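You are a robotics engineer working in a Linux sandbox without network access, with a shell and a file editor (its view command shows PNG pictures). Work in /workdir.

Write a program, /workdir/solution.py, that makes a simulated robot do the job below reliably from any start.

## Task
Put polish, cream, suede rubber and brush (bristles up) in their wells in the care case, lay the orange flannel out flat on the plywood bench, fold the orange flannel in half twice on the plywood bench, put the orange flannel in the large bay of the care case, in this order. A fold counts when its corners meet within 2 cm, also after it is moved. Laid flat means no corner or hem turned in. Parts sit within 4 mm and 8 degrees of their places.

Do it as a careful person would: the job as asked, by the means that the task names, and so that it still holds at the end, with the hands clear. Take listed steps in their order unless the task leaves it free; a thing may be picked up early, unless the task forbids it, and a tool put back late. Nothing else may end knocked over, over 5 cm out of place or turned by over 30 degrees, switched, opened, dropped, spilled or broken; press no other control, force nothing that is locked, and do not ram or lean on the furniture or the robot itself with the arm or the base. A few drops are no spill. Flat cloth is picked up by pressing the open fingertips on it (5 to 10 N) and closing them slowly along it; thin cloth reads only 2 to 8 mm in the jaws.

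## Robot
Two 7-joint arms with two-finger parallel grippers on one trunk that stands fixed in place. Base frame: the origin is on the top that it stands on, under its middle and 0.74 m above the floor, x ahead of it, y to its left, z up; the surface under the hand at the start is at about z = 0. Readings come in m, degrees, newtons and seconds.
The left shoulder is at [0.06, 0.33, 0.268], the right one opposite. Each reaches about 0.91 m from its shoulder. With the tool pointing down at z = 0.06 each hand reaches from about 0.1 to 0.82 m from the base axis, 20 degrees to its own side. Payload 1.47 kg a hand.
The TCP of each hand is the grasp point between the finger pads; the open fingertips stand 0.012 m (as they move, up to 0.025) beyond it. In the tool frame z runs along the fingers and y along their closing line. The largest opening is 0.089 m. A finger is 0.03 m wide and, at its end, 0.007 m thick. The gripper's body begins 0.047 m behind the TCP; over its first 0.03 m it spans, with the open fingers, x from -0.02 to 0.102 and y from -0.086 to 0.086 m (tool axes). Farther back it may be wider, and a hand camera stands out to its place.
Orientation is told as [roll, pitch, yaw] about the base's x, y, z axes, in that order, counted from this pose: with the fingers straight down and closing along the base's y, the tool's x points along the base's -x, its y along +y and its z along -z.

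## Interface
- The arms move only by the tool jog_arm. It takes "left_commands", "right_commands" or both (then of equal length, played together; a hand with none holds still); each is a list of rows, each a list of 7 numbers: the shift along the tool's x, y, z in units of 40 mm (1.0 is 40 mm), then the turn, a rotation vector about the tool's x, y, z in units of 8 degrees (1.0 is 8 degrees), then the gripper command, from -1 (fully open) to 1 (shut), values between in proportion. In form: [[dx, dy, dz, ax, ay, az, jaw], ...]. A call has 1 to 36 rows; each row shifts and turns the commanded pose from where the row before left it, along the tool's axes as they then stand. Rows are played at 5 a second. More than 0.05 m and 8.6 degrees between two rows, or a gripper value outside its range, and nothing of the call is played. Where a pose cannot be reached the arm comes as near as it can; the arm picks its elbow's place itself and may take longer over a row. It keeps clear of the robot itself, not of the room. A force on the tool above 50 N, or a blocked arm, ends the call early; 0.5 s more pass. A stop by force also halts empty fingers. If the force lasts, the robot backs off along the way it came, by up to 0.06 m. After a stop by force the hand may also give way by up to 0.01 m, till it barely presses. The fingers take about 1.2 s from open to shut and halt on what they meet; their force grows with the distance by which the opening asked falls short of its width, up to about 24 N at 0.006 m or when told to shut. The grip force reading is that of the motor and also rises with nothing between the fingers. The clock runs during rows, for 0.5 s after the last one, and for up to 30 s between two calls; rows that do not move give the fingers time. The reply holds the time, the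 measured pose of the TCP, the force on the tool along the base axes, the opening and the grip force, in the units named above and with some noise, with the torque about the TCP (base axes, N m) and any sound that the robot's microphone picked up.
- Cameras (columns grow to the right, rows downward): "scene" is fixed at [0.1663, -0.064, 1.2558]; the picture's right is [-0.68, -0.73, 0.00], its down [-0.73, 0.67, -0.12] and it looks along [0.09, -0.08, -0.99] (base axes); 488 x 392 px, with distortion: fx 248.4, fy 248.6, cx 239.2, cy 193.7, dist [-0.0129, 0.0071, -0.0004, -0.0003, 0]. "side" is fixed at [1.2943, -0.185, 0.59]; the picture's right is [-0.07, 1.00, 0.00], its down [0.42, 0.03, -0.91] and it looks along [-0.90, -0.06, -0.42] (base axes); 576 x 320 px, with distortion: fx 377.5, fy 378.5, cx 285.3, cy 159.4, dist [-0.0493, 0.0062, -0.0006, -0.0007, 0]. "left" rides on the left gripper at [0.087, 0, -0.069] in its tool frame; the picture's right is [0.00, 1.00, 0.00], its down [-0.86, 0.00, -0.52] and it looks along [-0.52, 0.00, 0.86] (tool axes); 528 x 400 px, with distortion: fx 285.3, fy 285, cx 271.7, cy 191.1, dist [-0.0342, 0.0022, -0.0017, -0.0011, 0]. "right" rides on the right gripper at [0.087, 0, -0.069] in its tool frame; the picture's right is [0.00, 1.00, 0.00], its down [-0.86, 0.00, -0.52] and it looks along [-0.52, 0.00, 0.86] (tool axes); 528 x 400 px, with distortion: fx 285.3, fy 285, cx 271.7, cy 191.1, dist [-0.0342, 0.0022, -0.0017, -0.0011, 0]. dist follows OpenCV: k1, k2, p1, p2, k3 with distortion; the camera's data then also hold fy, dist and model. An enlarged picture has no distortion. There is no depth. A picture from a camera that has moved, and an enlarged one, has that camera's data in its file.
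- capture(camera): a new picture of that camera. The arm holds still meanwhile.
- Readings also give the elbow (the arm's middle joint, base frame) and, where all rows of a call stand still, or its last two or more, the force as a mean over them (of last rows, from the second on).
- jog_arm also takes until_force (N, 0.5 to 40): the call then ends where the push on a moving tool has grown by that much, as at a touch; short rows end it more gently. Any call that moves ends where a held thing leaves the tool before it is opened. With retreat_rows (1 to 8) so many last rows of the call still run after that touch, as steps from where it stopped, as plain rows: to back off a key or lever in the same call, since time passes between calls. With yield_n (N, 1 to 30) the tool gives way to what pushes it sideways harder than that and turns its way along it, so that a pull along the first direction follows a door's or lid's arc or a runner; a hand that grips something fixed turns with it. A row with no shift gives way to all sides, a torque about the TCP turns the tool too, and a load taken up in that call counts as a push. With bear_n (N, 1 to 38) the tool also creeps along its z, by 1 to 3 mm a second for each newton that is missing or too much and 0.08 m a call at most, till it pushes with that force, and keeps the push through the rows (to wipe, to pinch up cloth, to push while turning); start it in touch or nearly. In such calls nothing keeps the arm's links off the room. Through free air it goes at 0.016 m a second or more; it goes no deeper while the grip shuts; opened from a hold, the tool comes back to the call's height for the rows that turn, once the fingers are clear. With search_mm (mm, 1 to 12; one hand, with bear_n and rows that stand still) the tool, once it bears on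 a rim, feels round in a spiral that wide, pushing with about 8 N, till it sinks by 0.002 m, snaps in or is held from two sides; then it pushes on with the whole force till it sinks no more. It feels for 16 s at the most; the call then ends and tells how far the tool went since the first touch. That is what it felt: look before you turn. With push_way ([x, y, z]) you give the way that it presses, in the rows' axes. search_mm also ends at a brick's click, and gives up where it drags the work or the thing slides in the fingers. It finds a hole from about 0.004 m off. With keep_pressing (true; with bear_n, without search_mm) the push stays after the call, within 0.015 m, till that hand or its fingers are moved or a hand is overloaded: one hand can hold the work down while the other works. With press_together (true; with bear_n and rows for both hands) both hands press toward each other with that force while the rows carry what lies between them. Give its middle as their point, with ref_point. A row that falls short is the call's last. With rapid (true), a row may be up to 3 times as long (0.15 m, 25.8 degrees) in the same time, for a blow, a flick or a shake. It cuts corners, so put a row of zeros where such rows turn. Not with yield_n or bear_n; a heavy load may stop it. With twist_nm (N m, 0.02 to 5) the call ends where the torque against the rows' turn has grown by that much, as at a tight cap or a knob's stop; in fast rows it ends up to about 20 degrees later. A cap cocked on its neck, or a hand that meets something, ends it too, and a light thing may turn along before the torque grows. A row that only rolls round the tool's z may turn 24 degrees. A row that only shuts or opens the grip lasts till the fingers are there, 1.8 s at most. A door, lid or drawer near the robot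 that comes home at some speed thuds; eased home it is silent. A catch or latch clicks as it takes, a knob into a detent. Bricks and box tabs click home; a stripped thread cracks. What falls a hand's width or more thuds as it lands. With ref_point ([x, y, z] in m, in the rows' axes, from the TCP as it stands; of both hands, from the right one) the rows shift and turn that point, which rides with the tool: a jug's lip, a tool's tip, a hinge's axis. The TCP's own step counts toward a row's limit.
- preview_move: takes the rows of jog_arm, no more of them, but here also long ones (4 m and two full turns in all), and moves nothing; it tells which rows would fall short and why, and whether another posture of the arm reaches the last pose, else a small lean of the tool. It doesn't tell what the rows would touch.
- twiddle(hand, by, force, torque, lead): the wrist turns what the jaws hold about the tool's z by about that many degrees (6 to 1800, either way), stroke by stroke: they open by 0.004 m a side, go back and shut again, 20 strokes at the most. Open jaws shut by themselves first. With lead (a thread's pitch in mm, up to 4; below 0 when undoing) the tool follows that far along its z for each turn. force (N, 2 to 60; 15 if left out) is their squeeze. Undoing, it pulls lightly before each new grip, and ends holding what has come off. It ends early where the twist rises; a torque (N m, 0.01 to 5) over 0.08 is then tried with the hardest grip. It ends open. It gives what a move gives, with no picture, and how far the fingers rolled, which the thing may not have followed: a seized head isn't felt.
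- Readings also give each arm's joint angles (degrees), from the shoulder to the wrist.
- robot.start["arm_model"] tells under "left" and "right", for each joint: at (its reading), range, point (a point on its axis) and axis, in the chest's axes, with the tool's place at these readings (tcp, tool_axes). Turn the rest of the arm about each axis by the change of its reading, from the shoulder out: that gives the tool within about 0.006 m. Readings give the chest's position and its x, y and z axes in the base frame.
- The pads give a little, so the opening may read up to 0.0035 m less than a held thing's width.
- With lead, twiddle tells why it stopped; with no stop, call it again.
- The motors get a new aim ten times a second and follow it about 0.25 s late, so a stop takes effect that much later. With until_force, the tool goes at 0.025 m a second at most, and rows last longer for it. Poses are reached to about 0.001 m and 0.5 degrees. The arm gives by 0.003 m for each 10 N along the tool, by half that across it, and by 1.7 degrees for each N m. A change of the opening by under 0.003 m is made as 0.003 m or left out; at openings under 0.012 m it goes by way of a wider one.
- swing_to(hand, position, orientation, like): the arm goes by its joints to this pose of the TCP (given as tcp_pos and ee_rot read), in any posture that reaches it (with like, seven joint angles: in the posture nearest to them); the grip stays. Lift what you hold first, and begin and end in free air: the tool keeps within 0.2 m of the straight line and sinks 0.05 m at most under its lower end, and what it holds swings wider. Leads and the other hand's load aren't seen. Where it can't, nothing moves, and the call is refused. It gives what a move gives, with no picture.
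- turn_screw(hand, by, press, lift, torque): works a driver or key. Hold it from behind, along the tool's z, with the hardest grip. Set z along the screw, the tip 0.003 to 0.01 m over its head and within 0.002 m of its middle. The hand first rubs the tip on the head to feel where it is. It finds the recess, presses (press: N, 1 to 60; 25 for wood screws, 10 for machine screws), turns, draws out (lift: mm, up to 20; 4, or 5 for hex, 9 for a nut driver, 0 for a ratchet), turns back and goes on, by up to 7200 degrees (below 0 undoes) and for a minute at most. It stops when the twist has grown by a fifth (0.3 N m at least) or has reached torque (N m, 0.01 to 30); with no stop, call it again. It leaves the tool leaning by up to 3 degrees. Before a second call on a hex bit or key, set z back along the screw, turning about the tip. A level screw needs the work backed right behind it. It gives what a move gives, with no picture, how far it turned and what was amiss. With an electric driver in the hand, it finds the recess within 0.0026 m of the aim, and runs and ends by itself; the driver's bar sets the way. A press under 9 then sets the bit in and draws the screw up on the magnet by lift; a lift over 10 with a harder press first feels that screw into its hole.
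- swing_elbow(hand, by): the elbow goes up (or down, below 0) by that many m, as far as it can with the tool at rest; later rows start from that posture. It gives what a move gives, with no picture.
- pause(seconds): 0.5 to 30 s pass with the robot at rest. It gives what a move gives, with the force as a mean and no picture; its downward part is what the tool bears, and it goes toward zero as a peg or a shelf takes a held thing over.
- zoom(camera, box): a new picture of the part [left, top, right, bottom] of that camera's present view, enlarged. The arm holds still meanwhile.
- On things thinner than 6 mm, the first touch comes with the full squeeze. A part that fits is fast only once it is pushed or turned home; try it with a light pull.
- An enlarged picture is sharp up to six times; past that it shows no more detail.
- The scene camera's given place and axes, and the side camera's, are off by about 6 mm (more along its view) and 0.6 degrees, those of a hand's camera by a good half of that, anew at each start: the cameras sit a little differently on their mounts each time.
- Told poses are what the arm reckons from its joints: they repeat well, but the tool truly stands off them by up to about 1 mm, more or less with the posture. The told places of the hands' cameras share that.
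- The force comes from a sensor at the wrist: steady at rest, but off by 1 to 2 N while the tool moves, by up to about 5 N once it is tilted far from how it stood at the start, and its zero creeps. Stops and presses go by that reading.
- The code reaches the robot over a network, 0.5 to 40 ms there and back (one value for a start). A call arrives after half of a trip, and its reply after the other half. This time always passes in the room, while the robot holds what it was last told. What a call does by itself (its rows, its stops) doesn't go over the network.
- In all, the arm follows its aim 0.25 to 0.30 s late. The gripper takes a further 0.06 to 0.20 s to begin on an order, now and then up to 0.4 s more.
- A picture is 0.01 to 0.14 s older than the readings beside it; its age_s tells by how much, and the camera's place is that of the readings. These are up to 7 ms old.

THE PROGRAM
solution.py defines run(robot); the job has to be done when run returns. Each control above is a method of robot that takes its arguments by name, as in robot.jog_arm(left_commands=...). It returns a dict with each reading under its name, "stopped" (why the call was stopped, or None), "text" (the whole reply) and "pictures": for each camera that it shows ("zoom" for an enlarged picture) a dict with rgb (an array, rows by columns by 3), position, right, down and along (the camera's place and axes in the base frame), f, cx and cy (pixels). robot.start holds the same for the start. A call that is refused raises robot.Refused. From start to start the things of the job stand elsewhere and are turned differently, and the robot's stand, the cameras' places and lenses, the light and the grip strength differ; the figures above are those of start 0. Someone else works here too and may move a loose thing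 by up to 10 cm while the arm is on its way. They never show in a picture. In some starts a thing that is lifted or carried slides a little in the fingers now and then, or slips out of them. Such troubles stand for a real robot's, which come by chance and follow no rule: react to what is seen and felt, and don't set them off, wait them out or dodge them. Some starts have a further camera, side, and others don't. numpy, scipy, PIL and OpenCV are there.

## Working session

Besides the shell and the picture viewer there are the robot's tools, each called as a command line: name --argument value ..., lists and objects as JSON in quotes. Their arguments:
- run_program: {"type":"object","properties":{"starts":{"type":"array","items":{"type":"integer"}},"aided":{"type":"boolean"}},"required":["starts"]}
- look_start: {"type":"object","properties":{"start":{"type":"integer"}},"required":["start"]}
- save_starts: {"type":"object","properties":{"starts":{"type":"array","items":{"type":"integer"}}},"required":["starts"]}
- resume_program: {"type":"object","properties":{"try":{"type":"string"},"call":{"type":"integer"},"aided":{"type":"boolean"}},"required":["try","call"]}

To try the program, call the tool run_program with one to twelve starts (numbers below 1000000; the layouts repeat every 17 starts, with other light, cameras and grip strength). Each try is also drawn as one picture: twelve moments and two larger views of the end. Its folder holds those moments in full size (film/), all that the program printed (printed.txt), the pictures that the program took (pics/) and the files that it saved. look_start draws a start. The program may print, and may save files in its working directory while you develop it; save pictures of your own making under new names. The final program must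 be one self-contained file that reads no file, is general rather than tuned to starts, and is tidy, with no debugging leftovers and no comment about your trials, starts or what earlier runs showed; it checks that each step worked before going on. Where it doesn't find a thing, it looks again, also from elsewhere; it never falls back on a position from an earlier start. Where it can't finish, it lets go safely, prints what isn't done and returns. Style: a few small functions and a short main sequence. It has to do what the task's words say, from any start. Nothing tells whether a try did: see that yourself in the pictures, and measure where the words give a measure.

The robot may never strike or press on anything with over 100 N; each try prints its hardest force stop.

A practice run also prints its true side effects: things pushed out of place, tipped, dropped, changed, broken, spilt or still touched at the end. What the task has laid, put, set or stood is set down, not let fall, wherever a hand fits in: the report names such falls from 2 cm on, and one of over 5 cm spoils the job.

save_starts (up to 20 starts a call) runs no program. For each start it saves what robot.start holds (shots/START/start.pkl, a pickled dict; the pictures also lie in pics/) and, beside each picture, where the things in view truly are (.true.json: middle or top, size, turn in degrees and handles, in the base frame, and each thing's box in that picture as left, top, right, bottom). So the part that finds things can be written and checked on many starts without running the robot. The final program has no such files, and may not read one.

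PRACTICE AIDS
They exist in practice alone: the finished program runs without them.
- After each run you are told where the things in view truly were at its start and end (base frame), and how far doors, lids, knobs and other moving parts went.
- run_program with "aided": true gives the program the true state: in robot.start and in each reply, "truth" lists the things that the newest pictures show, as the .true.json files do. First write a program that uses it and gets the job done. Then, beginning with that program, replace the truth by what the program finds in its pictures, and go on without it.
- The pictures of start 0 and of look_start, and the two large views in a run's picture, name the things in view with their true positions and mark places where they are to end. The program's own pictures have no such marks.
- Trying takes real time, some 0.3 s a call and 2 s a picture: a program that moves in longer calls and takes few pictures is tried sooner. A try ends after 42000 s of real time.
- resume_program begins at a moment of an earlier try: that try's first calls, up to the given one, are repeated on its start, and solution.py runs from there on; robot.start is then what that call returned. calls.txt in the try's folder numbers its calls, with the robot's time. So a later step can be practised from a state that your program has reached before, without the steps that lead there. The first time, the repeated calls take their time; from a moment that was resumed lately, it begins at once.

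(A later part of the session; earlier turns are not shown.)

View /tmp/m.png

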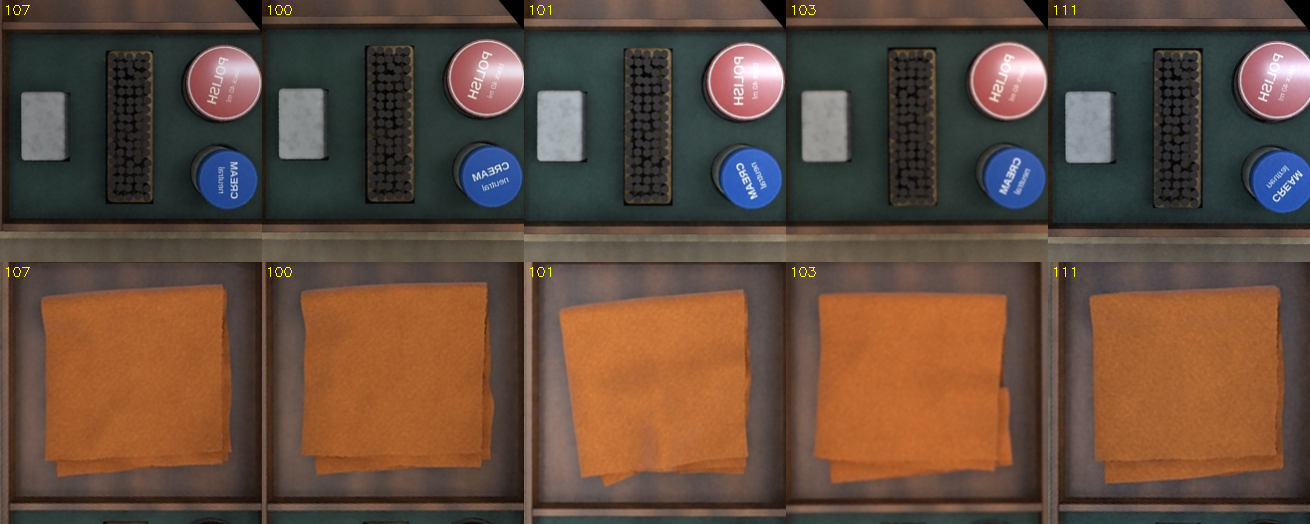

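```bash
cd /workdir; ls; wc -l src/*.py; cat src/p1.py src/p2.py
```

```text
bak
dev
pics
runs
shots
solution.py
src
start0
  307 src/p1.py
  112 src/p2.py
  282 src/p3.py
  239 src/p4.py
  142 src/p5.py
  478 src/p6.py
 1560 total
"""Packs the boot-care case: the four parts into their wells, then the flannel is laid flat,
folded twice and put in the large bay.

A pose is [x, y, z, yaw, lean about x, lean about y, jaw opening] in metres and degrees.
Its yaw is not wrapped, so it also tells how far the wrist is wound.
"""
import itertools
from collections import namedtuple

import cv2
import numpy as np
from scipy import ndimage
from scipy.optimize import least_squares
from scipy.spatial.transform import Rotation

SIDE = {"left": 1, "right": -1}
OPEN = 0.0887
UP = np.array([0.0, 0.0, 1.0])
FINGERS_DOWN = np.diag([-1.0, 1.0, -1.0])


class Unfinished(Exception):
    """A step could not be done."""


class Mishap(Exception):
    """A move or a grip went wrong; the step can be tried again."""


# ---------------------------------------------------------------- geometry

def norm(v):
    return np.linalg.norm(v, axis=-1)


def unit(v):
    return np.asarray(v, float) / np.maximum(norm(v), 1e-12)[..., None]


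def heading(degrees):
    a = np.radians(degrees)
    return np.stack([np.cos(a), np.sin(a), 0 * a], -1)


def bearing(v):
    return np.degrees(np.arctan2(v[1], v[0]))


def wrap(angle, period=360):
    return (angle + period / 2) % period - period / 2


def turn(vector):
    """Rotation matrix of a rotation vector in degrees."""
    return cv2.Rodrigues(np.radians(np.array(vector, float)))[0]


def pose(xyz, yaw, jaw=OPEN, lean=0, toward=0):
    """The fingers point `lean` degrees off the vertical, toward that bearing."""
    return np.array([*xyz, yaw, *(lean * heading(toward - 90))[:2], jaw], float)


def axes(p):
    return turn([p[4], p[5], 0]) @ turn(p[3] * UP) @ FINGERS_DOWN


def pose_of(xyz, tool, jaw):
    hinge = np.cross(-UP, tool[:, 2])
    lean = unit(hinge) * np.degrees(np.arctan2(norm(hinge), -tool[2, 2]))
    return np.array([*xyz, bearing(turn(-lean) @ -tool[:, 0]), *lean[:2], jaw])


def shifted(p, by):
    return np.r_[p[:3] + by, p[3:]]


def drawn_back(p, by):
    return shifted(p, -by * axes(p)[:, 2])


def with_jaw(p, jaw):
    return np.r_[p[:6], jaw]


def tip_length(jaw):
    """How far the fingertips stand beyond the TCP."""
    return np.interp(jaw, [0, .018, .036, .053, .071, OPEN], [.0248, .0256, .0249, .0226, .0189, .0124])


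def fingertips(p):
    return p[:3] + axes(p)[:, 2] * tip_length(p[6])


# ---------------------------------------------------------------- room for the arms

UPPER_ARM, FOREARM = 0.2977, 0.3512
JOINT_LIMITS = np.array([[-120, -38, -175, 10, -150, 12, -168], [120, 110, 175, 176, 150, 170, 168]])  # off the wall
HAND_BALLS = np.array([
    [0, 0, .005, .022], [0, .035, -.04, .035], [0, -.035, -.04, .035], [0, .015, -.09, .045],
    [0, -.015, -.09, .045], [.091, 0, -.083, .024], [.055, 0, -.11, .015], [-.04, 0, -.103, .028],
    [0, 0, -.15, .045], [0, 0, -.2, .045], [0, 0, -.255, .058]])
POST_BALLS = np.array([[x, y, z, radius]
                       for x, y, radius, top in ((.06, .33, .06, .3), (.06, -.33, .06, .3), (0, 0, .055, .7))
                       for z in np.arange(.02, top, .04)])


def posture(hand, p):
    """The joint angles for a pose with the elbow straight up, and the places of wrist, elbow and shoulder."""
    side, tool = SIDE[hand], axes(p)
    shoulder, along = np.array([0.06, 0.33 * side, 0.268]), tool[:, 2]
    heel = p[:3] - 0.247 * along
    forearm = unit((heel - shoulder) * [1, 1, 0]) - 0.5 * UP
    for _ in range(5):
        out = unit(forearm - forearm @ along * along)
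        wrist = heel - 0.076 * out
        span, u = norm(wrist - shoulder), unit(wrist - shoulder)
        v = unit(UP - u[2] * u)
        foot = np.clip((UPPER_ARM**2 + span**2 - FOREARM**2) / (2 * span), -UPPER_ARM, UPPER_ARM)
        upper = foot * u + np.sqrt(UPPER_ARM**2 - foot**2) * v
        line = unit(wrist - shoulder - upper)
        forearm = unit(line + 0.226 * (line @ v * u - line @ u * v))
    outward, across = heading(bearing(u)), heading(bearing(u) + 90)
    guess = p[3] - bearing(heel - shoulder) - 180 * side
    joints = [-side * bearing(u), bearing([upper[2], upper @ outward]) - 10.2, 0,
              22.95 + np.degrees(np.arccos(np.clip(unit(upper) @ line, -1, 1))),
              side * bearing([along @ np.cross(across, forearm), -along @ across]),
              np.degrees(np.arccos(forearm @ along)), side * (guess + wrap(bearing(out @ tool) - guess))]
    return np.array(joints), wrist, shoulder + upper, shoulder


def gap(a, b):
    a, b = a[..., :, None, :], b[..., None, :, :]
    return (norm(a[..., :3] - b[..., :3]) - a[..., 3] - b[..., 3]).min()


def arm_balls(hand, p):
    """Balls (x, y, z, radius) that cover hand and arm, and their margin to the joint limits, posts and bench."""
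    joints, wrist, elbow, shoulder = posture(hand, p)
    arm = np.r_[np.linspace(wrist, elbow, 5), np.linspace(elbow, shoulder, 4)[1:]]
    balls = np.r_[np.c_[p[:3] + HAND_BALLS[:, :3] @ axes(p).T, HAND_BALLS[:, 3]], np.c_[arm, [0.06] * 7 + [0.125]]]
    slack = min((joints - JOINT_LIMITS[0]).min(), (JOINT_LIMITS[1] - joints).min())
    return balls, min(0.002 * slack, 0.642 - norm(wrist - shoulder), gap(balls[:-6], POST_BALLS),
                      (balls[3:, 2] - balls[3:, 3]).min())


def swept(hand, poses, parts):
    """The same along the straight lines between these poses."""
    path = [p for a, b in zip(poses, poses[1:]) for p in np.linspace(a, b, parts + 1)[1:]]
    balls, margins = zip(*(arm_balls(hand, p) for p in path))
    return np.array(balls), min(margins)


def room_of(bodies):
    """The smallest margin (m) of one or two arms, also to each other."""
    balls, margins = zip(*bodies)
    return min([*margins, *itertools.starmap(gap, itertools.combinations(balls, 2))])


def room(poses):
    return room_of(itertools.starmap(arm_balls, poses.items()))


def way_room(way, parts=3):
    return room_of(swept(hand, poses, parts) for hand, poses in way.items())


def wrist_yaws(hand, yaw, period=180):
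    """The yaws a whole number of periods from this one that the wrist may have."""
    first = (SIDE[hand] * yaw + 60) % period - 60
    return SIDE[hand] * np.arange(first, 400, period)


# ---------------------------------------------------------------- the arms

PARK = {"left": pose([0.42, 0.48, 0.22], 180), "right": pose([0.27, -0.69, 0.2], -220)}
AHEAD = {hand: pose([0.5, 0.33 * side, 0.28], 180 * side) for hand, side in SIDE.items()}
TRAVEL_HEIGHT = 0.135


def lifted(p):
    return shifted(p, UP * max(0, TRAVEL_HEIGHT - p[2]))


def row(a, b):
    """The jog_arm row from pose a to pose b."""
    tool = axes(a)
    spin = Rotation.from_matrix(tool.T @ axes(b)).as_rotvec(degrees=True)
    return np.r_[tool.T @ (b[:3] - a[:3]) / 0.04, spin / 8, np.clip(1 - 2 * b[6] / OPEN, -1, 1)].tolist()


def commands(hands, path):
    """The rows of each hand along a path of (step, hand, pose)."""
    return {hand + "_commands": [row(a, b) for a, b in zip(path[:, i], path[1:, i])] for i, hand in enumerate(hands)}


class Arms:
    """Moves the hands through absolute poses and takes their cameras' pictures."""

    def __init__(self, robot):
        self.robot, self.last, self.at, self.holding = robot, robot.start, {}, set()
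        self.mount = {hand: np.zeros(6) for hand in SIDE}
        self.cast = {hand: np.zeros(3) for hand in SIDE}
        for hand in SIDE:
            self.at[hand] = self.measured(hand, min(OPEN, self.width(hand)))

    def measured(self, hand, jaw):
        tool = Rotation.from_euler("xyz", self.last[hand + "_ee_rot"], degrees=True).as_matrix()
        p = pose_of(self.last[hand + "_tcp_pos"], tool @ FINGERS_DOWN, jaw)
        p[3] += 360 * SIDE[hand] * round((self.last[hand + "_joint angles"][6] - posture(hand, p)[0][6]) / 360)
        return p

    def width(self, hand):
        return self.last[hand + "_grip_width"]

    def force(self, hand):
        return np.array(self.last[hand + "_ft_force"])

    def path(self, way, step, degrees):
        """Both hands' poses in even steps from where they are through the poses of the way."""
        path = [np.array([self.at[hand] for hand in way])]
        for goal in np.stack([np.atleast_2d(poses) for poses in way.values()], 1):
            change = goal - path[-1]
            count = np.ceil(max(norm(change[:, :3]).max() / step, norm(change[:, 3:6]).max() / degrees, 1))
            path += list(np.linspace(path[-1], goal, int(count) + 1)[1:])
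        return path

    def can_go(self, way):
        """Whether the robot itself finds every pose of the way in reach."""
        try:
            return "every row is in reach" in self.robot.preview_move(**commands(way, np.array(self.path(way, 1, 50))))
        except self.robot.Refused:
            return False

    def move(self, way, step=0.04, rest=0, **options):
        """Goes straight through the poses given for each hand. False if the robot stopped early or fell short."""
        path = self.path(way, step, 7.5)
        path = np.array(path + [path[-1]] * rest)
        for first in range(0, len(path) - 1, 36):
            piece = path[first:first + 37]
            self.last = self.robot.jog_arm(**commands(way, piece), **options)
            stopped = self.last["stopped"]
            if stopped:
                break
        aims = dict(zip(way, piece[-1]))
        if not (stopped or options) and self.shortfall(aims) > 0.003:
            self.last = self.robot.pause(seconds=1.0)
        for hand, aim in aims.items():
            self.at[hand] = self.measured(hand, aim[6])
        return not stopped and (bool(options) or self.shortfall(aims) < 0.025)

    def shortfall(self, aims):
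        return max(norm(aim[:3] - self.last[hand + "_tcp_pos"]) for hand, aim in aims.items())

    def feel(self, hand, force, radius_mm):
        """Bears down on a rim and feels round for the hole."""
        p = self.at[hand]
        self.last = self.robot.jog_arm(**{hand + "_commands": [row(p, p)] * 3}, bear_n=force, search_mm=radius_mm,
                                       push_way=(-axes(p)[2]).tolist())
        self.at[hand] = self.measured(hand, p[6])

    def is_at(self, hand, p):
        return norm((self.at[hand] - p)[:3]) < 0.008 and norm((self.at[hand] - p)[3:6]) < 5

    def swing(self, hand, p):
        """Takes a hand through free air to a pose, with the elbow up. False if it does not get there."""
        if not self.is_at(hand, p):
            angles = Rotation.from_matrix(axes(p) @ FINGERS_DOWN).as_euler("xyz", degrees=True)
            try:
                self.last = self.robot.swing_to(hand=hand, position=p[:3].tolist(), orientation=angles.tolist(),
                                                like=posture(hand, p)[0].tolist())
            except self.robot.Refused:
                return False
            self.at[hand] = self.measured(hand, self.at[hand][6])
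        return self.is_at(hand, p)

    def park(self, hand):
        return self.swing(hand, PARK[hand]) or self.swing(hand, AHEAD[hand]) and self.swing(hand, PARK[hand])

    def travel(self, goals):
        """Takes hands up, across and down to these poses; an idle hand parks. False if they can't get there."""
        free = [hand for hand in SIDE if hand not in self.holding]
        low = {hand: lifted(self.at[hand]) for hand in free if self.at[hand][2] < TRAVEL_HEIGHT - 0.01}
        if low and not self.move(low):
            return False
        for parked in [[hand for hand in free if hand not in goals]] + [free] * (len(goals) == 2):
            if all(map(self.park, parked)) and all(self.swing(hand, lifted(p)) for hand, p in goals.items()):
                rest = {hand: p for hand, p in goals.items() if p[2] < TRAVEL_HEIGHT or p[6] != self.at[hand][6]}
                return not rest or self.can_go(rest) and self.move(rest)
        return False

    def picture(self, hand, at=None, half=0.1):
        """A picture from a hand's camera, enlarged to `half` metres round the point `at` if given."""
        if at is None:
            picture = self.robot.capture(camera=hand)["pictures"][hand]
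        else:
            tool, whole = axes(self.at[hand]), self.robot.start["pictures"].get(hand)
            whole = whole or self.picture(hand)
            seen = (at - eye(self.at[hand])) @ tool @ EYE_AXES
            middle = whole["f"] * seen[:2] / seen[2] + [whole["cx"], whole["cy"]]
            size = np.array(whole["rgb"].shape[1::-1])
            reach = size / 2 * min(1, whole["f"] * half / seen[2] / (size[1] / 2))
            middle = np.clip(middle, reach, size - reach)
            box = np.r_[middle - reach, middle + reach].round().astype(int).tolist()
            picture = self.robot.zoom(camera=hand, box=box)["pictures"]["zoom"]
        return dict(remounted(picture, self.mount[hand]), cast=self.cast[hand])


# ---------------------------------------------------------------- cameras

EYE = np.array([0.087, 0, -0.069])
EYE_AXES = np.array([[0, -0.857, -0.515], [1, 0, 0], [0, -0.515, 0.857]])


def eye(p):
    return p[:3] + axes(p) @ EYE


def remounted(picture, error):
    """The picture with its camera shifted (m) and turned (degrees) along its own axes."""
    frame = np.c_[picture["right"], picture["down"], picture["along"]]
    right, down, along = (frame @ turn(error[3:])).T
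    return dict(picture, position=picture["position"] + frame @ error[:3], right=right, down=down, along=along)


def lens(picture):
    matrix = [[picture["f"], 0, picture["cx"]], [0, picture.get("fy", picture["f"]), picture["cy"]], [0, 0, 1]]
    return np.array(matrix, float), np.array(picture.get("dist", np.zeros(5)), float)


def project(picture, points):
    matrix, (k1, k2, p1, p2, k3) = lens(picture)
    offset = points - picture["position"]
    depth = np.maximum(offset @ picture["along"], 1e-3)
    x, y = offset @ picture["right"] / depth, offset @ picture["down"] / depth
    r = np.minimum(x * x + y * y, 2.5)
    bent = [x * k + 2 * p1 * x * y + p2 * (r + 2 * x * x), y * k + p1 * (r + 2 * y * y) + 2 * p2 * x * y]
    return np.stack(bent, -1) * np.diag(matrix)[:2] + matrix[:2, 2]


def on_plane(picture, pixels, z):
    """Where the rays through these pixels meet the level plane at height z."""
    pixels = np.asarray(pixels, float)
    flat = cv2.undistortPoints(pixels.reshape(-1, 1, 2), *lens(picture)).reshape(pixels.shape)
    rays = flat[..., :1] * picture["right"] + flat[..., 1:] * picture["down"] + picture["along"]
    return picture["position"] + rays * (z - picture["position"][2]) / np.minimum(rays[..., 2:], -1e-3)


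def colours(picture, blur=1.2):
    """Per pixel: log(red/green), log(green/blue) and log(green), less the camera's colour cast."""
    logs = np.log(cv2.GaussianBlur(picture["rgb"].astype("f4"), (0, 0), blur) + 4)
    red, green, blue = np.moveaxis(logs, -1, 0)
    return np.stack([red - green, green - blue, green]) - picture["cast"][:, None, None].astype("f4")


def from_above(picture, middle, half, pitch):
    """The picture as a map of the level square round `middle`, and each map pixel's place."""
    steps = np.arange(-half, half, pitch)
    places = middle + np.dstack([*np.meshgrid(steps, steps), np.zeros((len(steps),) * 2)])
    pixels = project(picture, places).astype("f4")
    return dict(picture, rgb=cv2.remap(picture["rgb"], pixels, None, cv2.INTER_LINEAR)), places


def smoothed(mask, close, clear):
    """The mask without gaps narrower than `close` pixels and specks narrower than `clear`."""
    for operation, size in ((cv2.MORPH_CLOSE, close), (cv2.MORPH_OPEN, clear)):
        disc = cv2.getStructuringElement(cv2.MORPH_ELLIPSE, (int(size) | 1,) * 2)
        mask = cv2.morphologyEx(mask.astype("u1"), operation, disc)
    return mask > 0


def blobs(mask, least=30):
    """The mask's connected pieces, largest first."""
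    labels, count = ndimage.label(mask)
    sizes = np.bincount(labels.ravel(), minlength=count + 1)[1:]
    return [labels == i + 1 for i in np.argsort(-sizes)[:8] if sizes[i] >= least]


def border(mask):
    """The outer edge of a mask's largest piece as an index, in order round it."""
    contours, _ = cv2.findContours(mask.astype("u1"), cv2.RETR_EXTERNAL, cv2.CHAIN_APPROX_NONE)
    return tuple(max(contours, key=len)[:, 0, ::-1].T)


def rectangle(points):
    """The rectangle that best fits an outline: (x, y, yaw of the long side) and its two sides."""
    def misfit(box):
        local = (points[:, :2] * 1000 - box[:2]) @ turn(box[2] * UP)[:2, :2]
        return (np.abs(local) - box[3:] / 2).max(1)

    centre, size, yaw = cv2.minAreaRect(points[:, :2].astype("f4") * 1000)
    x, y, yaw, *size = least_squares(misfit, np.r_[centre, yaw, size], loss="cauchy").x
    return np.array([x / 1000, y / 1000, wrap(yaw + 90 * (size[0] < size[1]), 180)]), np.sort(size)[::-1] / 1000


def view_pose(at, yaw, height, slant):
    """The camera looks at a point from this height, `slant` degrees off the vertical."""
    p = pose([0, 0, 0], yaw, OPEN, 20 - slant, yaw + 180)
    sight = heading(yaw) * np.tan(np.radians(slant)) - UP
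    return shifted(p, at - sight * height - axes(p) @ EYE)


def views(arms, at, height, half=None, hands=SIDE, slants=(-28, -15, 15, 28)):
    """Yields pictures of a point from one handy place after another, each well apart from the last."""
    options = [(hand, view_pose(at, yaw, height, slant))
               for hand in hands for yaw in wrist_yaws(hand, 0, 20) for slant in slants]
    others = {**PARK, **{hand: arms.at[hand] for hand in arms.holding}}
    options = [(min(0.04, room({**others, hand: p})), hand, p) for hand, p in options if hand not in arms.holding]
    options = [(margin + 0.2 * min(0, SIDE[hand] * p[1] + 0.08), hand, p) for margin, hand, p in options if margin > 0]
    while options:
        _, hand, p = max(options, key=lambda o: o[0] - 0.02 * norm((o[2] - arms.at[o[1]])[:3])
                         - 0.00005 * norm((o[2] - arms.at[o[1]])[3:6]))
        if arms.travel({hand: p}):
            yield arms.picture(hand, at if half else None, half)
            options = [o for o in options if norm(eye(o[2]) - eye(p)) > 0.45 * height]
        else:
            options = [o for o in options if o[1] != hand or norm((o[2] - p)[:3]) > 0.05 or abs(o[2][3] - p[3]) > 45]
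```

```bash
cd /workdir; cat src/p3.py
```

```text
# ---------------------------------------------------------------- the case

BOARD_TOP, CASE_FLOOR, INSERT_TOP = 0.012, 0.017, 0.027
INSERT_COLOUR = np.array([-0.26, 0.08])
INSERT_SIZE = np.array([0.196, 0.138])
# Places in the case's own frame: from the insert's middle, y away from the large bay.
WELLS = {"polish": [0.060, -0.032], "cream": [0.060, 0.034], "rubber": [-0.0705, 0], "brush": [-0.008, 0]}
BAY, BESIDE_CASE = [0, -0.173], [-0.085, 0.235]
SEARCH_SPOTS = np.array([[.36, -.1, 0], [.2, 0, 0], [.3, -.3, 0], [.35, .2, 0], [.2, -.15, 0], [.48, -.2, 0],
                         [.35, -.48, 0], [.4, .36, 0], [.1, .12, 0], [.1, -.14, 0]])


def in_case(case, xy, z):
    """A point of the case, which is given as (x, y, yaw), in the base frame."""
    return [case[0], case[1], z] + turn(case[2] * UP) @ [xy[0], xy[1], 0]


def is_green(colour):
    return ndimage.binary_opening((colour[0] < -0.09) & (colour[1] > -0.08) & (colour[1] < 0.3), iterations=2)


def insert_in(picture, middle, half=0.15, pitch=0.0005):
    """The largest green patch round a point: its mask, and the map's colours and places."""
    plan, places = from_above(picture, np.r_[middle[:2], INSERT_TOP], half, pitch)
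    colour = colours(plan)
    green = blobs(is_green(colour), 0.003 / pitch**2)
    return green[0] if green else np.zeros(colour[0].shape, bool), colour, places


def wells_in(picture, case):
    """The pixel of each empty well's middle, at half its depth."""
    green, colour, places = insert_in(picture, case)
    floors = blobs(ndimage.binary_fill_holes(green) & (colour[0] > 0.03), 3000)
    middles = [places[floor].mean(0) for floor in floors]
    return {name: project(picture, middle) for name, xy in WELLS.items() for middle in middles
            if norm(middle - in_case(case, xy, INSERT_TOP)) < 0.025}


def case_near(arms, guess, hands):
    """Measures the case's (x, y, yaw) from straight above its insert; None if it is not there."""
    for _ in range(3):
        picture = next(views(arms, np.r_[guess[:2], INSERT_TOP], 0.26, 0.13, hands, slants=(0,)), None)
        green, _, places = insert_in(picture, guess) if picture else (np.zeros(1), 0, 0)
        if not green.any():
            return None
        case, size = rectangle(places[border(green)])
        if norm(case[:2] - guess[:2]) < 0.02 and np.abs(size - INSERT_SIZE).max() < 0.016:
            return case
        guess = case
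    return None


def find_case(arms, guess=None, hands=SIDE):
    """Measures the case where it was last seen, or else looks for it all over the bench."""
    case = None if guess is None else case_near(arms, guess, hands)
    for spot in np.r_[SEARCH_SPOTS, SEARCH_SPOTS[:4]]:
        for picture in itertools.islice(views(arms, spot, 0.3), int(case is None)):
            green, _, places = insert_in(picture, spot, 0.3, 0.002)
            case = case_near(arms, places[green].mean(0), hands) if green.any() else None
    if case is None:
        raise Unfinished("the care case was not found")
    return case


def case_still_at(picture, case):
    """Whether a close picture shows the green insert where it was measured."""
    plan, places = from_above(picture, np.r_[case[:2], INSERT_TOP], 0.2, 0.002)
    local = ((places - in_case(case, [0, 0], 0)) @ turn(case[2] * UP))[is_green(colours(plan)), :2]
    local = local[(np.abs(local) < INSERT_SIZE / 2 + 0.025).all(1)]
    astray = (np.abs(local) > INSERT_SIZE / 2 + 0.006).any(1)
    for name, xy in WELLS.items():
        astray |= (np.abs(local - xy) < SIZES[name][1::-1] / 2 - 0.009).all(1)
    return len(local) > 600 and astray.mean() < 0.02


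def mount_error(sightings):
    """The camera's error on its mount that makes its sightings of the wells agree, or None."""
    depth = (CASE_FLOOR + INSERT_TOP) / 2

    def misfit(error):
        places = [np.array([on_plane(remounted(picture, error), wells[name], depth)
                            for picture, wells in sightings if name in wells]) for name in WELLS]
        spread = np.concatenate([seen - seen.mean(0) for seen in places if len(seen)])
        return np.r_[spread.ravel() / 0.0003, error[:3] / 0.003, error[3:] / 0.3]

    if min(len(wells) for _, wells in sightings) < 3:
        return None
    fit = least_squares(misfit, np.zeros(6), x_scale=[0.001] * 3 + [0.1] * 3)
    return fit.x if np.abs(fit.fun).max() < 5 else None


def calibrate(arms, hand, case):
    """Learns a hand camera's colour cast and mounting error from views of the empty wells."""
    for _ in range(3):
        middle, sightings = np.r_[case[:2], INSERT_TOP], []
        for yaw, height, slant, aside in ((30, 0.24, 18, 0.05), (110, 0.2, 0, 0), (205, 0.24, 12, 0.05)):
            aim = middle + aside * heading((yaw + 90) * SIDE[hand])
            arms.travel({hand: view_pose(aim, yaw * SIDE[hand], height, slant)})
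            picture = arms.picture(hand, middle, 0.15)
            sightings.append((picture, wells_in(picture, case)))
        error = mount_error(sightings)
        if error is not None:
            green, colour, _ = insert_in(picture, case)
            arms.cast[hand] = np.r_[np.median(colour[:2, green], 1) - INSERT_COLOUR, 0]
            arms.mount[hand] = error
            return
        case = find_case(arms, case)
    raise Unfinished("the empty wells were not found")


# ---------------------------------------------------------------- seeing the parts

SIZES = {"polish": np.array([0.054, 0.054, 0.025]), "cream": np.array([0.040, 0.040, 0.042]),
         "rubber": np.array([0.050, 0.032, 0.024]), "brush": np.array([0.114, 0.034, 0.032])}
LIDS = {"polish": (0.0255, 0.0, 0.012), "cream": (0.020, 0.0115, 0.0115)}  # radius, least and most depth seen
BLOCKS = {"rubber": ([0, 0, 0], [0.0430, 0.0250, 0.0185]), "brush": ([0, 0, 0.0105], [0.0973, 0.0224, 0.008])}
ROUNDING = 0.003  # of the blocks' edges
STANCES = {"polish": [[0, 0, 0]], "cream": [[0, 0, 0], [0, 90, 0]],
           "rubber": [[0, 0, 0], [90, 0, 0], [0, 90, 0]], "brush": [[0, 0, 0], [90, 0, 0], [-90, 0, 0]]}
CORNERS = np.array(list(itertools.product((-0.5, 0.5), repeat=3)))
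RING = heading(np.arange(0, 360, 7.5))
COMPASS = RING[::2, :2]


def part_mask(name, picture):
    """Pixels of the polish's and the cream's lid, the rubber's lit faces or the brush's bristles."""
    rg, gb, light = colours(picture)
    light = light - np.median(light)
    millimetre = picture["f"] * 0.001 / picture["position"][2]
    if name == "polish":
        return smoothed((rg - 2 * gb > 0.13) & (rg > 0.15), millimetre, 2 * millimetre)
    if name == "cream":
        return smoothed((rg + gb < -0.3) & (gb < -0.15), millimetre, millimetre)
    if name == "rubber":
        return smoothed((np.abs(rg) < 0.08) & (np.abs(gb) < 0.045) & (light > -0.1), millimetre, 5 * millimetre)
    detail = np.abs(light - cv2.GaussianBlur(light, (0, 0), max(1.8, millimetre)))
    rough = smoothed(cv2.GaussianBlur(detail, (0, 0), 1.5 * millimetre) > 0.022, 12 * millimetre, 0)
    dark = light + 1.3 * np.maximum(0, rg + gb - 0.12) < -0.12
    grey = (np.abs(rg - 0.06) < 0.17) & (np.abs(gb - 0.04) < 0.15)
    bristles = smoothed(rough & dark & grey, 3 * millimetre, 6 * millimetre)
    core = smoothed(ndimage.binary_fill_holes(bristles), 6 * millimetre, 13 * millimetre)
    return bristles & (ndimage.distance_transform_edt(~core) < 4.5 * millimetre) & core.any()


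def outlines(name, picture):
    """(pixel hull, rough place) of each patch in the picture that may be this part."""
    found, length = [], SIZES[name].max()
    patches = blobs(part_mask(name, picture), 40)
    hulls = [cv2.convexHull(np.argwhere(patch)[:, ::-1].astype("f4"))[:, 0] for patch in patches]
    for own in hulls:
        pixel = (on_plane(picture, own.mean(0), 0.03) - picture["position"]) @ picture["along"] / picture["f"]
        hull = np.concatenate([other for other in hulls if other is own or name in LIDS
                               and norm(other[:, None] - own).max() * pixel < 1.2 * length])
        centre, size, _ = cv2.minAreaRect(hull)
        inside = (hull > 1).all() and (hull < np.array(picture["rgb"].shape[1::-1]) - 2).all()
        if inside and 0.6 < max(size) * pixel / length < 1.5 and 0.007 < min(size) * pixel < 2 * SIZES[name][1]:
            found.append((hull, on_plane(picture, centre, 0.03)))
    return found


def model_points(name, middle, frame, camera):
    """Points that the part's patch surely covers, and points that it surely lies within."""
    if name in BLOCKS:
        offset, size = BLOCKS[name]
        points = middle + (offset + CORNERS * size) @ frame.T
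        return points[np.argsort(points[:, 2])[4 * (name == "rubber"):]], points
    radius, least, most = LIDS[name]
    top, spokes = middle + frame[:, 2] * SIZES[name][2] / 2, RING @ frame.T
    rim = top + radius * spokes
    facing = spokes @ (camera - top) > radius
    seen = np.r_[rim[facing | ((camera - top) @ frame[:, 2] > 0)], rim[facing] - least * frame[:, 2]]
    return (seen if len(seen) else rim), np.r_[rim, rim - most * frame[:, 2]]


def outline_misfit(name, middle, frame, sightings):
    """How far (mm), in each direction of each picture, the patch's edge is from the model's."""
    misfits = []
    for picture, hull in sightings:
        least, most = [(project(picture, points) @ COMPASS.T).max(0)
                       for points in model_points(name, middle, frame, picture["position"])]
        pixel = (middle - picture["position"]) @ picture["along"] / picture["f"]
        edge = (hull @ COMPASS.T).max(0) - ROUNDING * (name in BLOCKS) / pixel
        off = 1000 * pixel * (edge - 0.9 * np.clip(edge, least, np.maximum(least, most)) - 0.1 * least)
        misfits.append(off - 0.7 * np.clip(np.median(off), -1, 1))
    return np.concatenate(misfits)


def fit_pose(name, middle, frame, sightings, free=slice(6)):
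    """Refines a pose over the chosen ones of x, y, yaw, z, roll and pitch: (middle, frame, mean misfit)."""
    def moved(values):
        change = np.zeros(6)
        change[free] = values
        return middle + change[[0, 1, 3]] / 1000, turn(change[[4, 5, 2]]) @ frame

    def misfit(values):
        middle, frame = moved(values)
        rolled = frame[2, 1] * frame[2, 2] * (name == "brush")  # the bristles do not show a slight roll
        return np.r_[outline_misfit(name, middle, frame, sightings), 0.002 * values, [20 * rolled] * 5]

    fit = least_squares(misfit, np.zeros(6)[free], loss="soft_l1", f_scale=0.4, max_nfev=25, ftol=1e-3)
    return (*moved(fit.x), np.abs(fit.fun).mean())


def tilt(axis):
    return np.degrees(np.arccos(np.clip(axis[2], -1, 1)))


def doubt(name, middle, frame, sightings):
    """Counts against a pose: upside down, or on its side with the wrong colour where its base should be."""
    if name == "rubber" or tilt(frame[:, 2]) < 50:
        return 0
    base = middle - 0.009 * frame[:, 2] + 0.013 * UP
    yellow = np.array([ndimage.map_coordinates(colours(picture, 2)[1], project(picture, base[None]).T[::-1], order=0)
                       for picture, _ in sightings])
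    return (tilt(frame[:, 2]) > 115) + np.mean(yellow < 0.27 if name == "brush" else yellow > 0.09)


def fit_part(name, near, sightings, case):
    """The part's best pose in any stance, set level on the surface under it where that fits as well."""
    yaws = range(0, 360, 60) if name == "cream" else range(0, 180, 60)
    frames = [turn(yaw * UP) @ turn(stance) for stance in STANCES[name]
              for yaw in (yaws if name in BLOCKS or any(stance) else [0])]
    fits = [fit_pose(name, near, frame, sightings) for frame in frames]
    middle, frame, misfit = min(fits, key=lambda fit: fit[2] + doubt(name, *fit[:2], sightings))
    standing = np.argmax(np.abs(frame[2]))
    if name in LIDS and standing < 2:
        return middle, frame, misfit
    axis = frame[:, standing] * np.sign(frame[2, standing])
    level = turn(unit(np.cross(axis, UP)) * tilt(axis)) @ frame
    inside = (np.abs(((middle - in_case(case, [0, -0.1], 0)) @ turn(case[2] * UP))[:2]) < [0.105, 0.175]).all()
    heights = np.array([CASE_FLOOR, INSERT_TOP] if inside else [0, BOARD_TOP]) + SIZES[name][standing] / 2
    height = heights[np.argmin(np.abs(heights - middle[2]))]
    flat = fit_pose(name, np.r_[middle[:2], height], level, sightings, slice(3))
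    close = tilt(axis) < 6 and abs(height - middle[2]) < 0.004
    return flat if close or flat[2] < misfit + (0.25 if name == "polish" else 0.1) else (middle, frame, misfit)


def outline_near(name, picture, place, within):
    found = [(norm((rough - place)[:2]), i, hull, rough) for i, (hull, rough) in enumerate(outlines(name, picture))]
    return min(found)[2:] if found and min(found)[0] < within else None


def measure_part(arms, name, place, case):
    """The part's middle and axes from three close views; None if it is not near that place."""
    for _ in range(2):
        sightings, misses = [], 0
        for picture in views(arms, place, 0.2, 0.105):
            found = outline_near(name, picture, place, 0.11)
            misses += not found
            if found:
                sightings.append((picture, found[0]))
                rough = found[1]
            if len(sightings) == 3 or misses == 2 + len(sightings):
                break
        if len(sightings) < 2:
            return None
        middle, frame, misfit = fit_part(name, rough, sightings, case)
        if misfit < 1.6 and 0 < middle[2] < 0.08:
            return middle, frame
        place = rough
    return None


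def find_part(arms, name, parts, case):
    """Measures a part where it was last seen, or else looks for it all over the bench."""
    guess = parts[name][0] if name in parts else None
    found, tried = None if guess is None else measure_part(arms, name, guess, case), []
    spots = SEARCH_SPOTS[np.argsort(norm(SEARCH_SPOTS - ([0.2, -0.1, 0] if guess is None else guess)))]
    others = [middle for other, (middle, _) in parts.items() if other != name]
    for spot in np.r_[spots, spots[:4]]:
        for picture in itertools.islice(views(arms, spot, 0.3), int(found is None)):
            for _, place in outlines(name, picture):
                likely = norm(POST_BALLS[:, :2] - place[:2]).min() > 0.075 and norm(place - spot) < 0.25
                if not found and likely and sum(norm(place - old) < 0.03 for old in tried) < 2:
                    tried.append(place)
                    found = measure_part(arms, name, place, case)
                    found = found if found and all(norm(found[0] - other) > 0.025 for other in others) else None
    if not found:
        raise Unfinished(f"the {name} was not found")
    return found
```

```bash
cd /workdir; cat src/p4.py
```

```text
# ---------------------------------------------------------------- packing the parts

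GRIP_HEIGHTS = {"polish": 0.0155, "cream": 0.024, "rubber": 0.0135, "brush": 0.0085}  # of the fingertips
CARRY_HEIGHT = 0.066  # of a carried part's underside
BOARD = [-0.055, -0.1, 0.34, 0.38, BOARD_TOP]  # blocks in the case's frame: middle, size, top
CASE_BLOCKS = [BOARD, [0, 0, 0.2, 0.14, INSERT_TOP], [0, -0.1, 0.21, 0.35, CASE_FLOOR],
               *([x, -0.1, 0.007, 0.35, 0.042] for x in (-0.1015, 0.1015)),
               *([0, y, 0.21, 0.007, 0.042] for y in (-0.2715, -0.0725, 0.0715))]


def solids(case, parts):
    """(middle, axes, size, is round) of all that a finger must not hit."""
    blocks = [(in_case(case, (x, y), 0), turn(case[2] * UP), np.array([long, wide, 2 * top]), False)
              for x, y, long, wide, top in CASE_BLOCKS]
    return blocks + [(middle, frame, SIZES[name], name in LIDS) for name, (middle, frame) in parts.items()]


def clearance(p, things):
    """The least distance of the fingers, the space between them and the gripper's body from the solids and bench."""
    end, half = tip_length(p[6]), p[6] / 2
    fingers = [[x, side * (half + thick), end - back] for x in np.linspace(-0.015, 0.015, 5) for side in (-1, 1)
               for thick, back in ((0, 0), (0.007, 0), (0.007, 0.008), (0.015, 0.01), (0.016, 0.02), (0.02, 0.035))]
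    body = list(itertools.product((-0.02, 0.04, 0.1), (-0.02, 0.02), [-0.047])) + [(0, -.07, -.04), (0, .07, -.04)]
    between = list(itertools.product((-0.015, 0.015), np.linspace(-half, half, 15), [end]))
    points = p[:3] + np.r_[fingers, between, body] @ axes(p).T
    least = points[:, 2].min()
    for middle, frame, size, is_round in things:
        local = np.abs((points - middle) @ frame)
        if is_round:
            local[:, :2] = np.c_[norm(local[:, :2]), np.zeros(len(local))]
        beyond = local - size / 2
        least = min(least, (norm(np.maximum(beyond, 0)) + np.minimum(beyond.max(1), 0)).min())
    return least


def closing_lines(name, frame):
    """(direction, width) of each nearly level line along which the jaws can shut on a part."""
    if name in BLOCKS:
        return [(line, size) for line, size in zip(frame.T, SIZES[name]) if size < 0.07 and abs(line[2]) < 0.6]
    lying = tilt(frame[:, 2]) > 50
    return [(line, SIZES[name][0]) for line in ([unit(np.cross(frame[:, 2], UP))] if lying else RING[:24:3] @ frame.T)]


def grips(name, middle, frame):
    """Yields (fingertips' middle, fingers' direction, closing line, width, direction to be turned up, cost)."""
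    size = SIZES[name]
    tops = [top for top in ([frame[:, 2], -frame[:, 2]] if name == "rubber" else [frame[:, 2]]) if tilt(top) < 125]
    for top, (line, width) in itertools.product(tops, closing_lines(name, frame)):
        sunk = min(0.003, 0.7 * size.min() - 0.02)
        if tilt(top) <= 50:
            shifts, rolls = ((0, -0.03, 0.03), (0, -18, 18)) if name == "brush" else ([0], [0])
            for lean, shift, roll in itertools.product((0, -14, 14, -26, 26), shifts, rolls):
                along, rolled = turn(line * lean) @ -top, turn(frame[:, 0] * roll)  # the jaws roll it as they shut
                edge = np.cross(line, along)
                higher = 0.01 * edge * np.sign(edge @ top) * abs(lean / 26) ** 0.5 + 0.0002 * abs(roll) * top
                tip = middle + rolled @ (top * (GRIP_HEIGHTS[name] - size[2] / 2) + higher + shift * frame[:, 0])
                cost = 0.0004 * abs(lean) + 0.2 * abs(shift) + 0.001 * abs(roll)
                yield tip, rolled @ along, rolled @ line, width, rolled @ top, cost
            continue
        down = -unit(UP - line[2] * line)
        if abs(line @ top) < 0.5:  # turned upright between the jaws, or nearly
            for lean, short in ((38, 0), (45, 0), (52, 0), (45, 0.35), (55, 0.35), (62, 0.35)):
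                along = turn(line * np.sign(line @ np.cross(top, UP)) * lean) @ -top
                yield middle + sunk * along, along, line, width, unit(top + short * UP), 0.01 * short
        elif name == "brush":  # tipped so far that it settles on its back
            yield middle + sunk * down, down, line, width, unit(top - down), 0
        for lean in (0, -25, 25):  # only moved to where there is more room
            along = turn(line * lean) @ down
            yield middle + sunk * along, along, line, width, UP, 0.1 + 0.0004 * abs(lean)


def reaches(hand, tcp, tool, jaw, things):
    """Yields (merit, pose) for each winding of the wrist that has room for this place of the tool."""
    p = pose_of(tcp, tool, jaw)
    free = clearance(p, things)
    for yaw in wrist_yaws(hand, p[3], 360) if free > -0.006 else []:
        p = np.r_[p[:3], yaw, p[4:]]
        margin = min(room({**PARK, hand: q}) for q in (p, lifted(drawn_back(p, 0.07))))
        if margin > 0:
            yield min(margin, 0.025) + 5 * min(free, 0.004) + 10 * min(free, 0), p


def half_height(name, frame):
    upward = np.abs(frame[2]) * SIZES[name] / 2
    return upward.sum() if name in BLOCKS else norm(upward[:2]) + upward[2]


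def carry_way(grip, release):
    """The poses of a low carry: straight up, across, and straight down to just above the place."""
    height = max(max(grip[2], release[2]) + 0.03, release[2] - CASE_FLOOR + CARRY_HEIGHT)
    return [np.r_[p[:2], height, p[3:6], 0] for p in (grip, release)] + [with_jaw(shifted(release, 0.015 * UP), 0)]


def carry_plans(name, part, targets, things):
    """(hand, pose at the grip, pose at the release, width) of ways to bring a part to a target, the best first."""
    middle, frame = part
    options = [(merit - cost, hand, p, width, up) for tip, along, line, width, up, cost in grips(name, *part)
               for across, hand in itertools.product((line, -line), SIDE) for merit, p in reaches(
                   hand, tip - along * tip_length(width), np.c_[np.cross(across, along), across, along],
                   width + 0.016, things)]
    plans = []
    for merit, hand, p, width, up in sorted(options, key=lambda option: -option[0])[:60]:
        level, ends = turn(unit(np.cross(up, UP)) * tilt(up)), []
        for floor, yaw in targets:
            carry = turn((yaw - bearing(level @ frame[:, 0])) * UP) @ level
            tcp = floor + UP * half_height(name, carry @ frame) + carry @ (p[:3] - middle)
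            only_moved = up is UP  # then a quarter turn gives the next grip a new chance
            ends += [(more - 0.00004 * abs(abs(q[3] - p[3]) - 90 * only_moved), q)
                     for more, q in reaches(hand, tcp, carry @ axes(p), width + 0.005, things)]
        plans += [(merit + more, hand, p, q, width) for more, q in sorted(ends, key=lambda end: -end[0])[:1]]
        if len(plans) == 20:
            break
    return [plan[1:] for plan in sorted(plans, key=lambda plan: -plan[0])]


def approach(arms, name, plans):
    """Takes a hand up to the part for the first plan that the robot can follow through. Returns that plan."""
    for hand, grip, release, width in plans:
        way = {hand: [grip, *carry_way(grip, release), release, drawn_back(release, 0.04)]}
        if way_room(way) > 0 and arms.travel({hand: with_jaw(drawn_back(grip, 0.07), OPEN)}) and arms.can_go(way):
            return hand, grip, release, width
    raise Unfinished(f"no hand has room to move the {name}")


def back_off(arms, hand, jaw):
    """Opens the jaws to this width and draws the hand back along its fingers."""
    arms.holding.discard(hand)
    arms.move({hand: with_jaw(arms.at[hand], jaw)}, rest=1)
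    arms.move({hand: drawn_back(arms.at[hand], 0.04)}, step=0.015)


def still_there(picture, name, part):
    found = outline_near(name, picture, part[0], 0.05)
    return found and np.abs(outline_misfit(name, *part, [(picture, found[0])])).mean() < 2.5


def pick(arms, hand, grip, width):
    """Goes down round a part and grips it. Backs off if the way is blocked or the width is wrong."""
    arms.move({hand: drawn_back(grip, 0.035)}, step=0.015, rest=2)
    if arms.move({hand: grip}, step=0.01, until_force=6) or norm((arms.at[hand] - grip)[:3]) < 0.003:
        arms.move({hand: with_jaw(arms.at[hand], 0)}, rest=2)
        if -0.007 < arms.width(hand) - width < 0.0045:
            arms.holding.add(hand)
            return True
    back_off(arms, hand, max(grip[6], arms.width(hand) + 0.008))
    return False


def lower(arms, hand, release, case=None):
    """Carries the gripped part low to its place and lowers it till it stands; into a well if the case is given."""
    *across, above = carry_way(arms.at[hand], release)
    if not arms.move({hand: across}, step=0.025) or case is not None and not case_still_at(arms.picture(hand), case):
        return False
    if arms.move({hand: above}, step=0.01, until_force=5):
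        arms.move({hand: with_jaw(shifted(release, -0.003 * UP), 0)}, step=0.003, until_force=4)
    if case is not None and 0.0055 < arms.at[hand][2] - release[2] < 0.014:
        arms.feel(hand, 6, 4)
    return arms.at[hand][2] - release[2] < 0.0055


def set_down(arms, hand, grip, release, case):
    """Sets the gripped part down at its place, or else back where it was. Returns the pose at which it let go."""
    if not lower(arms, hand, release, case) and arms.width(hand) > 0.01:
        if not lower(arms, hand, grip) and arms.width(hand) > 0.01:
            arms.move({hand: shifted(arms.at[hand], -0.1 * UP)}, until_force=3)
    opened_at = arms.at[hand]
    back_off(arms, hand, max(arms.width(hand) + 0.006, release[6]))
    return opened_at


def is_seated(name, part, case):
    middle, frame = part
    off = middle - in_case(case, WELLS[name], CASE_FLOOR + SIZES[name][2] / 2)
    askew = abs(wrap(bearing(frame[:, 0]) - case[2] - 90, 180)) if name in BLOCKS else 0
    return norm(off[:2]) < 0.0035 and abs(off[2]) < 0.004 and abs(frame[2, 2]) > 0.995 and askew < 6


def targets_for(name, frame, case):
    """(point of the floor, yaw) for a level part in its well, or for a tilted one in the large bay."""
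    if abs(frame[2, 2]) > 0.995:
        yaws = (90, 270) if name in BLOCKS else range(0, 360, 15)
        return True, [(in_case(case, WELLS[name], CASE_FLOOR), case[2] + yaw) for yaw in yaws]
    return False, [(in_case(case, np.add(BAY, [-0.01, 0.01]), CASE_FLOOR), yaw) for yaw in range(0, 360, 30)]


def slide_flannel_off(arms, parts, case):
    """Slides the flannel away if it lies so close to a part that the jaws would take it along."""
    flannel = find_flannel(arms, case, in_case(case, BESIDE_CASE, 0))
    gaps = {name: norm((flannel.outline - middle)[:, :2]) - SIZES[name][0] / 2 for name, (middle, _) in parts.items()}
    name = min(gaps, key=lambda name: gaps[name].min())
    nearest = flannel.outline[gaps[name].argmin()] * [1, 1, 0]
    ends = nearest + np.outer([0.04, 0.085], unit(flannel.middle - nearest))
    if gaps[name].min() < 0.012 and any(drag(arms, {hand: ends}, [0, 90], 0.01) for hand in SIDE):
        parts[name] = find_part(arms, name, parts, case)


def nudge(arms, hand, name, part, grip, things):
    """Slides a part by its top the way that gives this grip the most room."""
    top = part[0] + half_height(name, part[1]) * UP
    way = max(RING, key=lambda way: sum(clearance(shifted(grip, far * way), things) for far in (0.01, 0.015, 0.02)))
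    drag(arms, {hand: (top, top + 0.02 * way)}, [grip[3] + 90, grip[3]], 0.01)


def pack(arms, name, parts, case):
    """Seats a part in its well, first standing it up in the large bay if need be. Returns the case's place."""
    doubted = None
    for _ in range(12):
        part = parts[name]
        if is_seated(name, part, case) or is_seated(name, part, case := find_case(arms, case)):
            return case
        to_well, targets = targets_for(name, part[1], case)
        things = solids(case, {other: place for other, place in parts.items() if other != name})
        hand, grip, release, width = approach(arms, name, carry_plans(name, part, targets, things))
        unmoved = doubted is not None and norm(doubted - part[0]) < 0.004
        if not (unmoved or still_there(arms.picture(hand), name, part)):
            doubted = part[0]
        elif pick(arms, hand, grip, width):
            opened_at = set_down(arms, hand, grip, release, case if to_well else None)
            parts[name] = np.r_[fingertips(opened_at)[:2], 0.03], part[1]
        elif clearance(grip, things) < 0:
            nudge(arms, hand, name, part, grip, things)
        parts[name] = find_part(arms, name, parts, case)
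    raise Unfinished(f"the {name} is not in its well")


def pack_parts(arms):
    """Finds the case and the parts and seats them in the task's order. Returns the case's place."""
    case = find_case(arms)
    for hand in SIDE:
        calibrate(arms, hand, case)
    parts = {}
    for name in WELLS:
        parts[name] = find_part(arms, name, parts, case)
    slide_flannel_off(arms, parts, case)
    for name in WELLS:
        case = pack(arms, name, parts, case)
    return case
```

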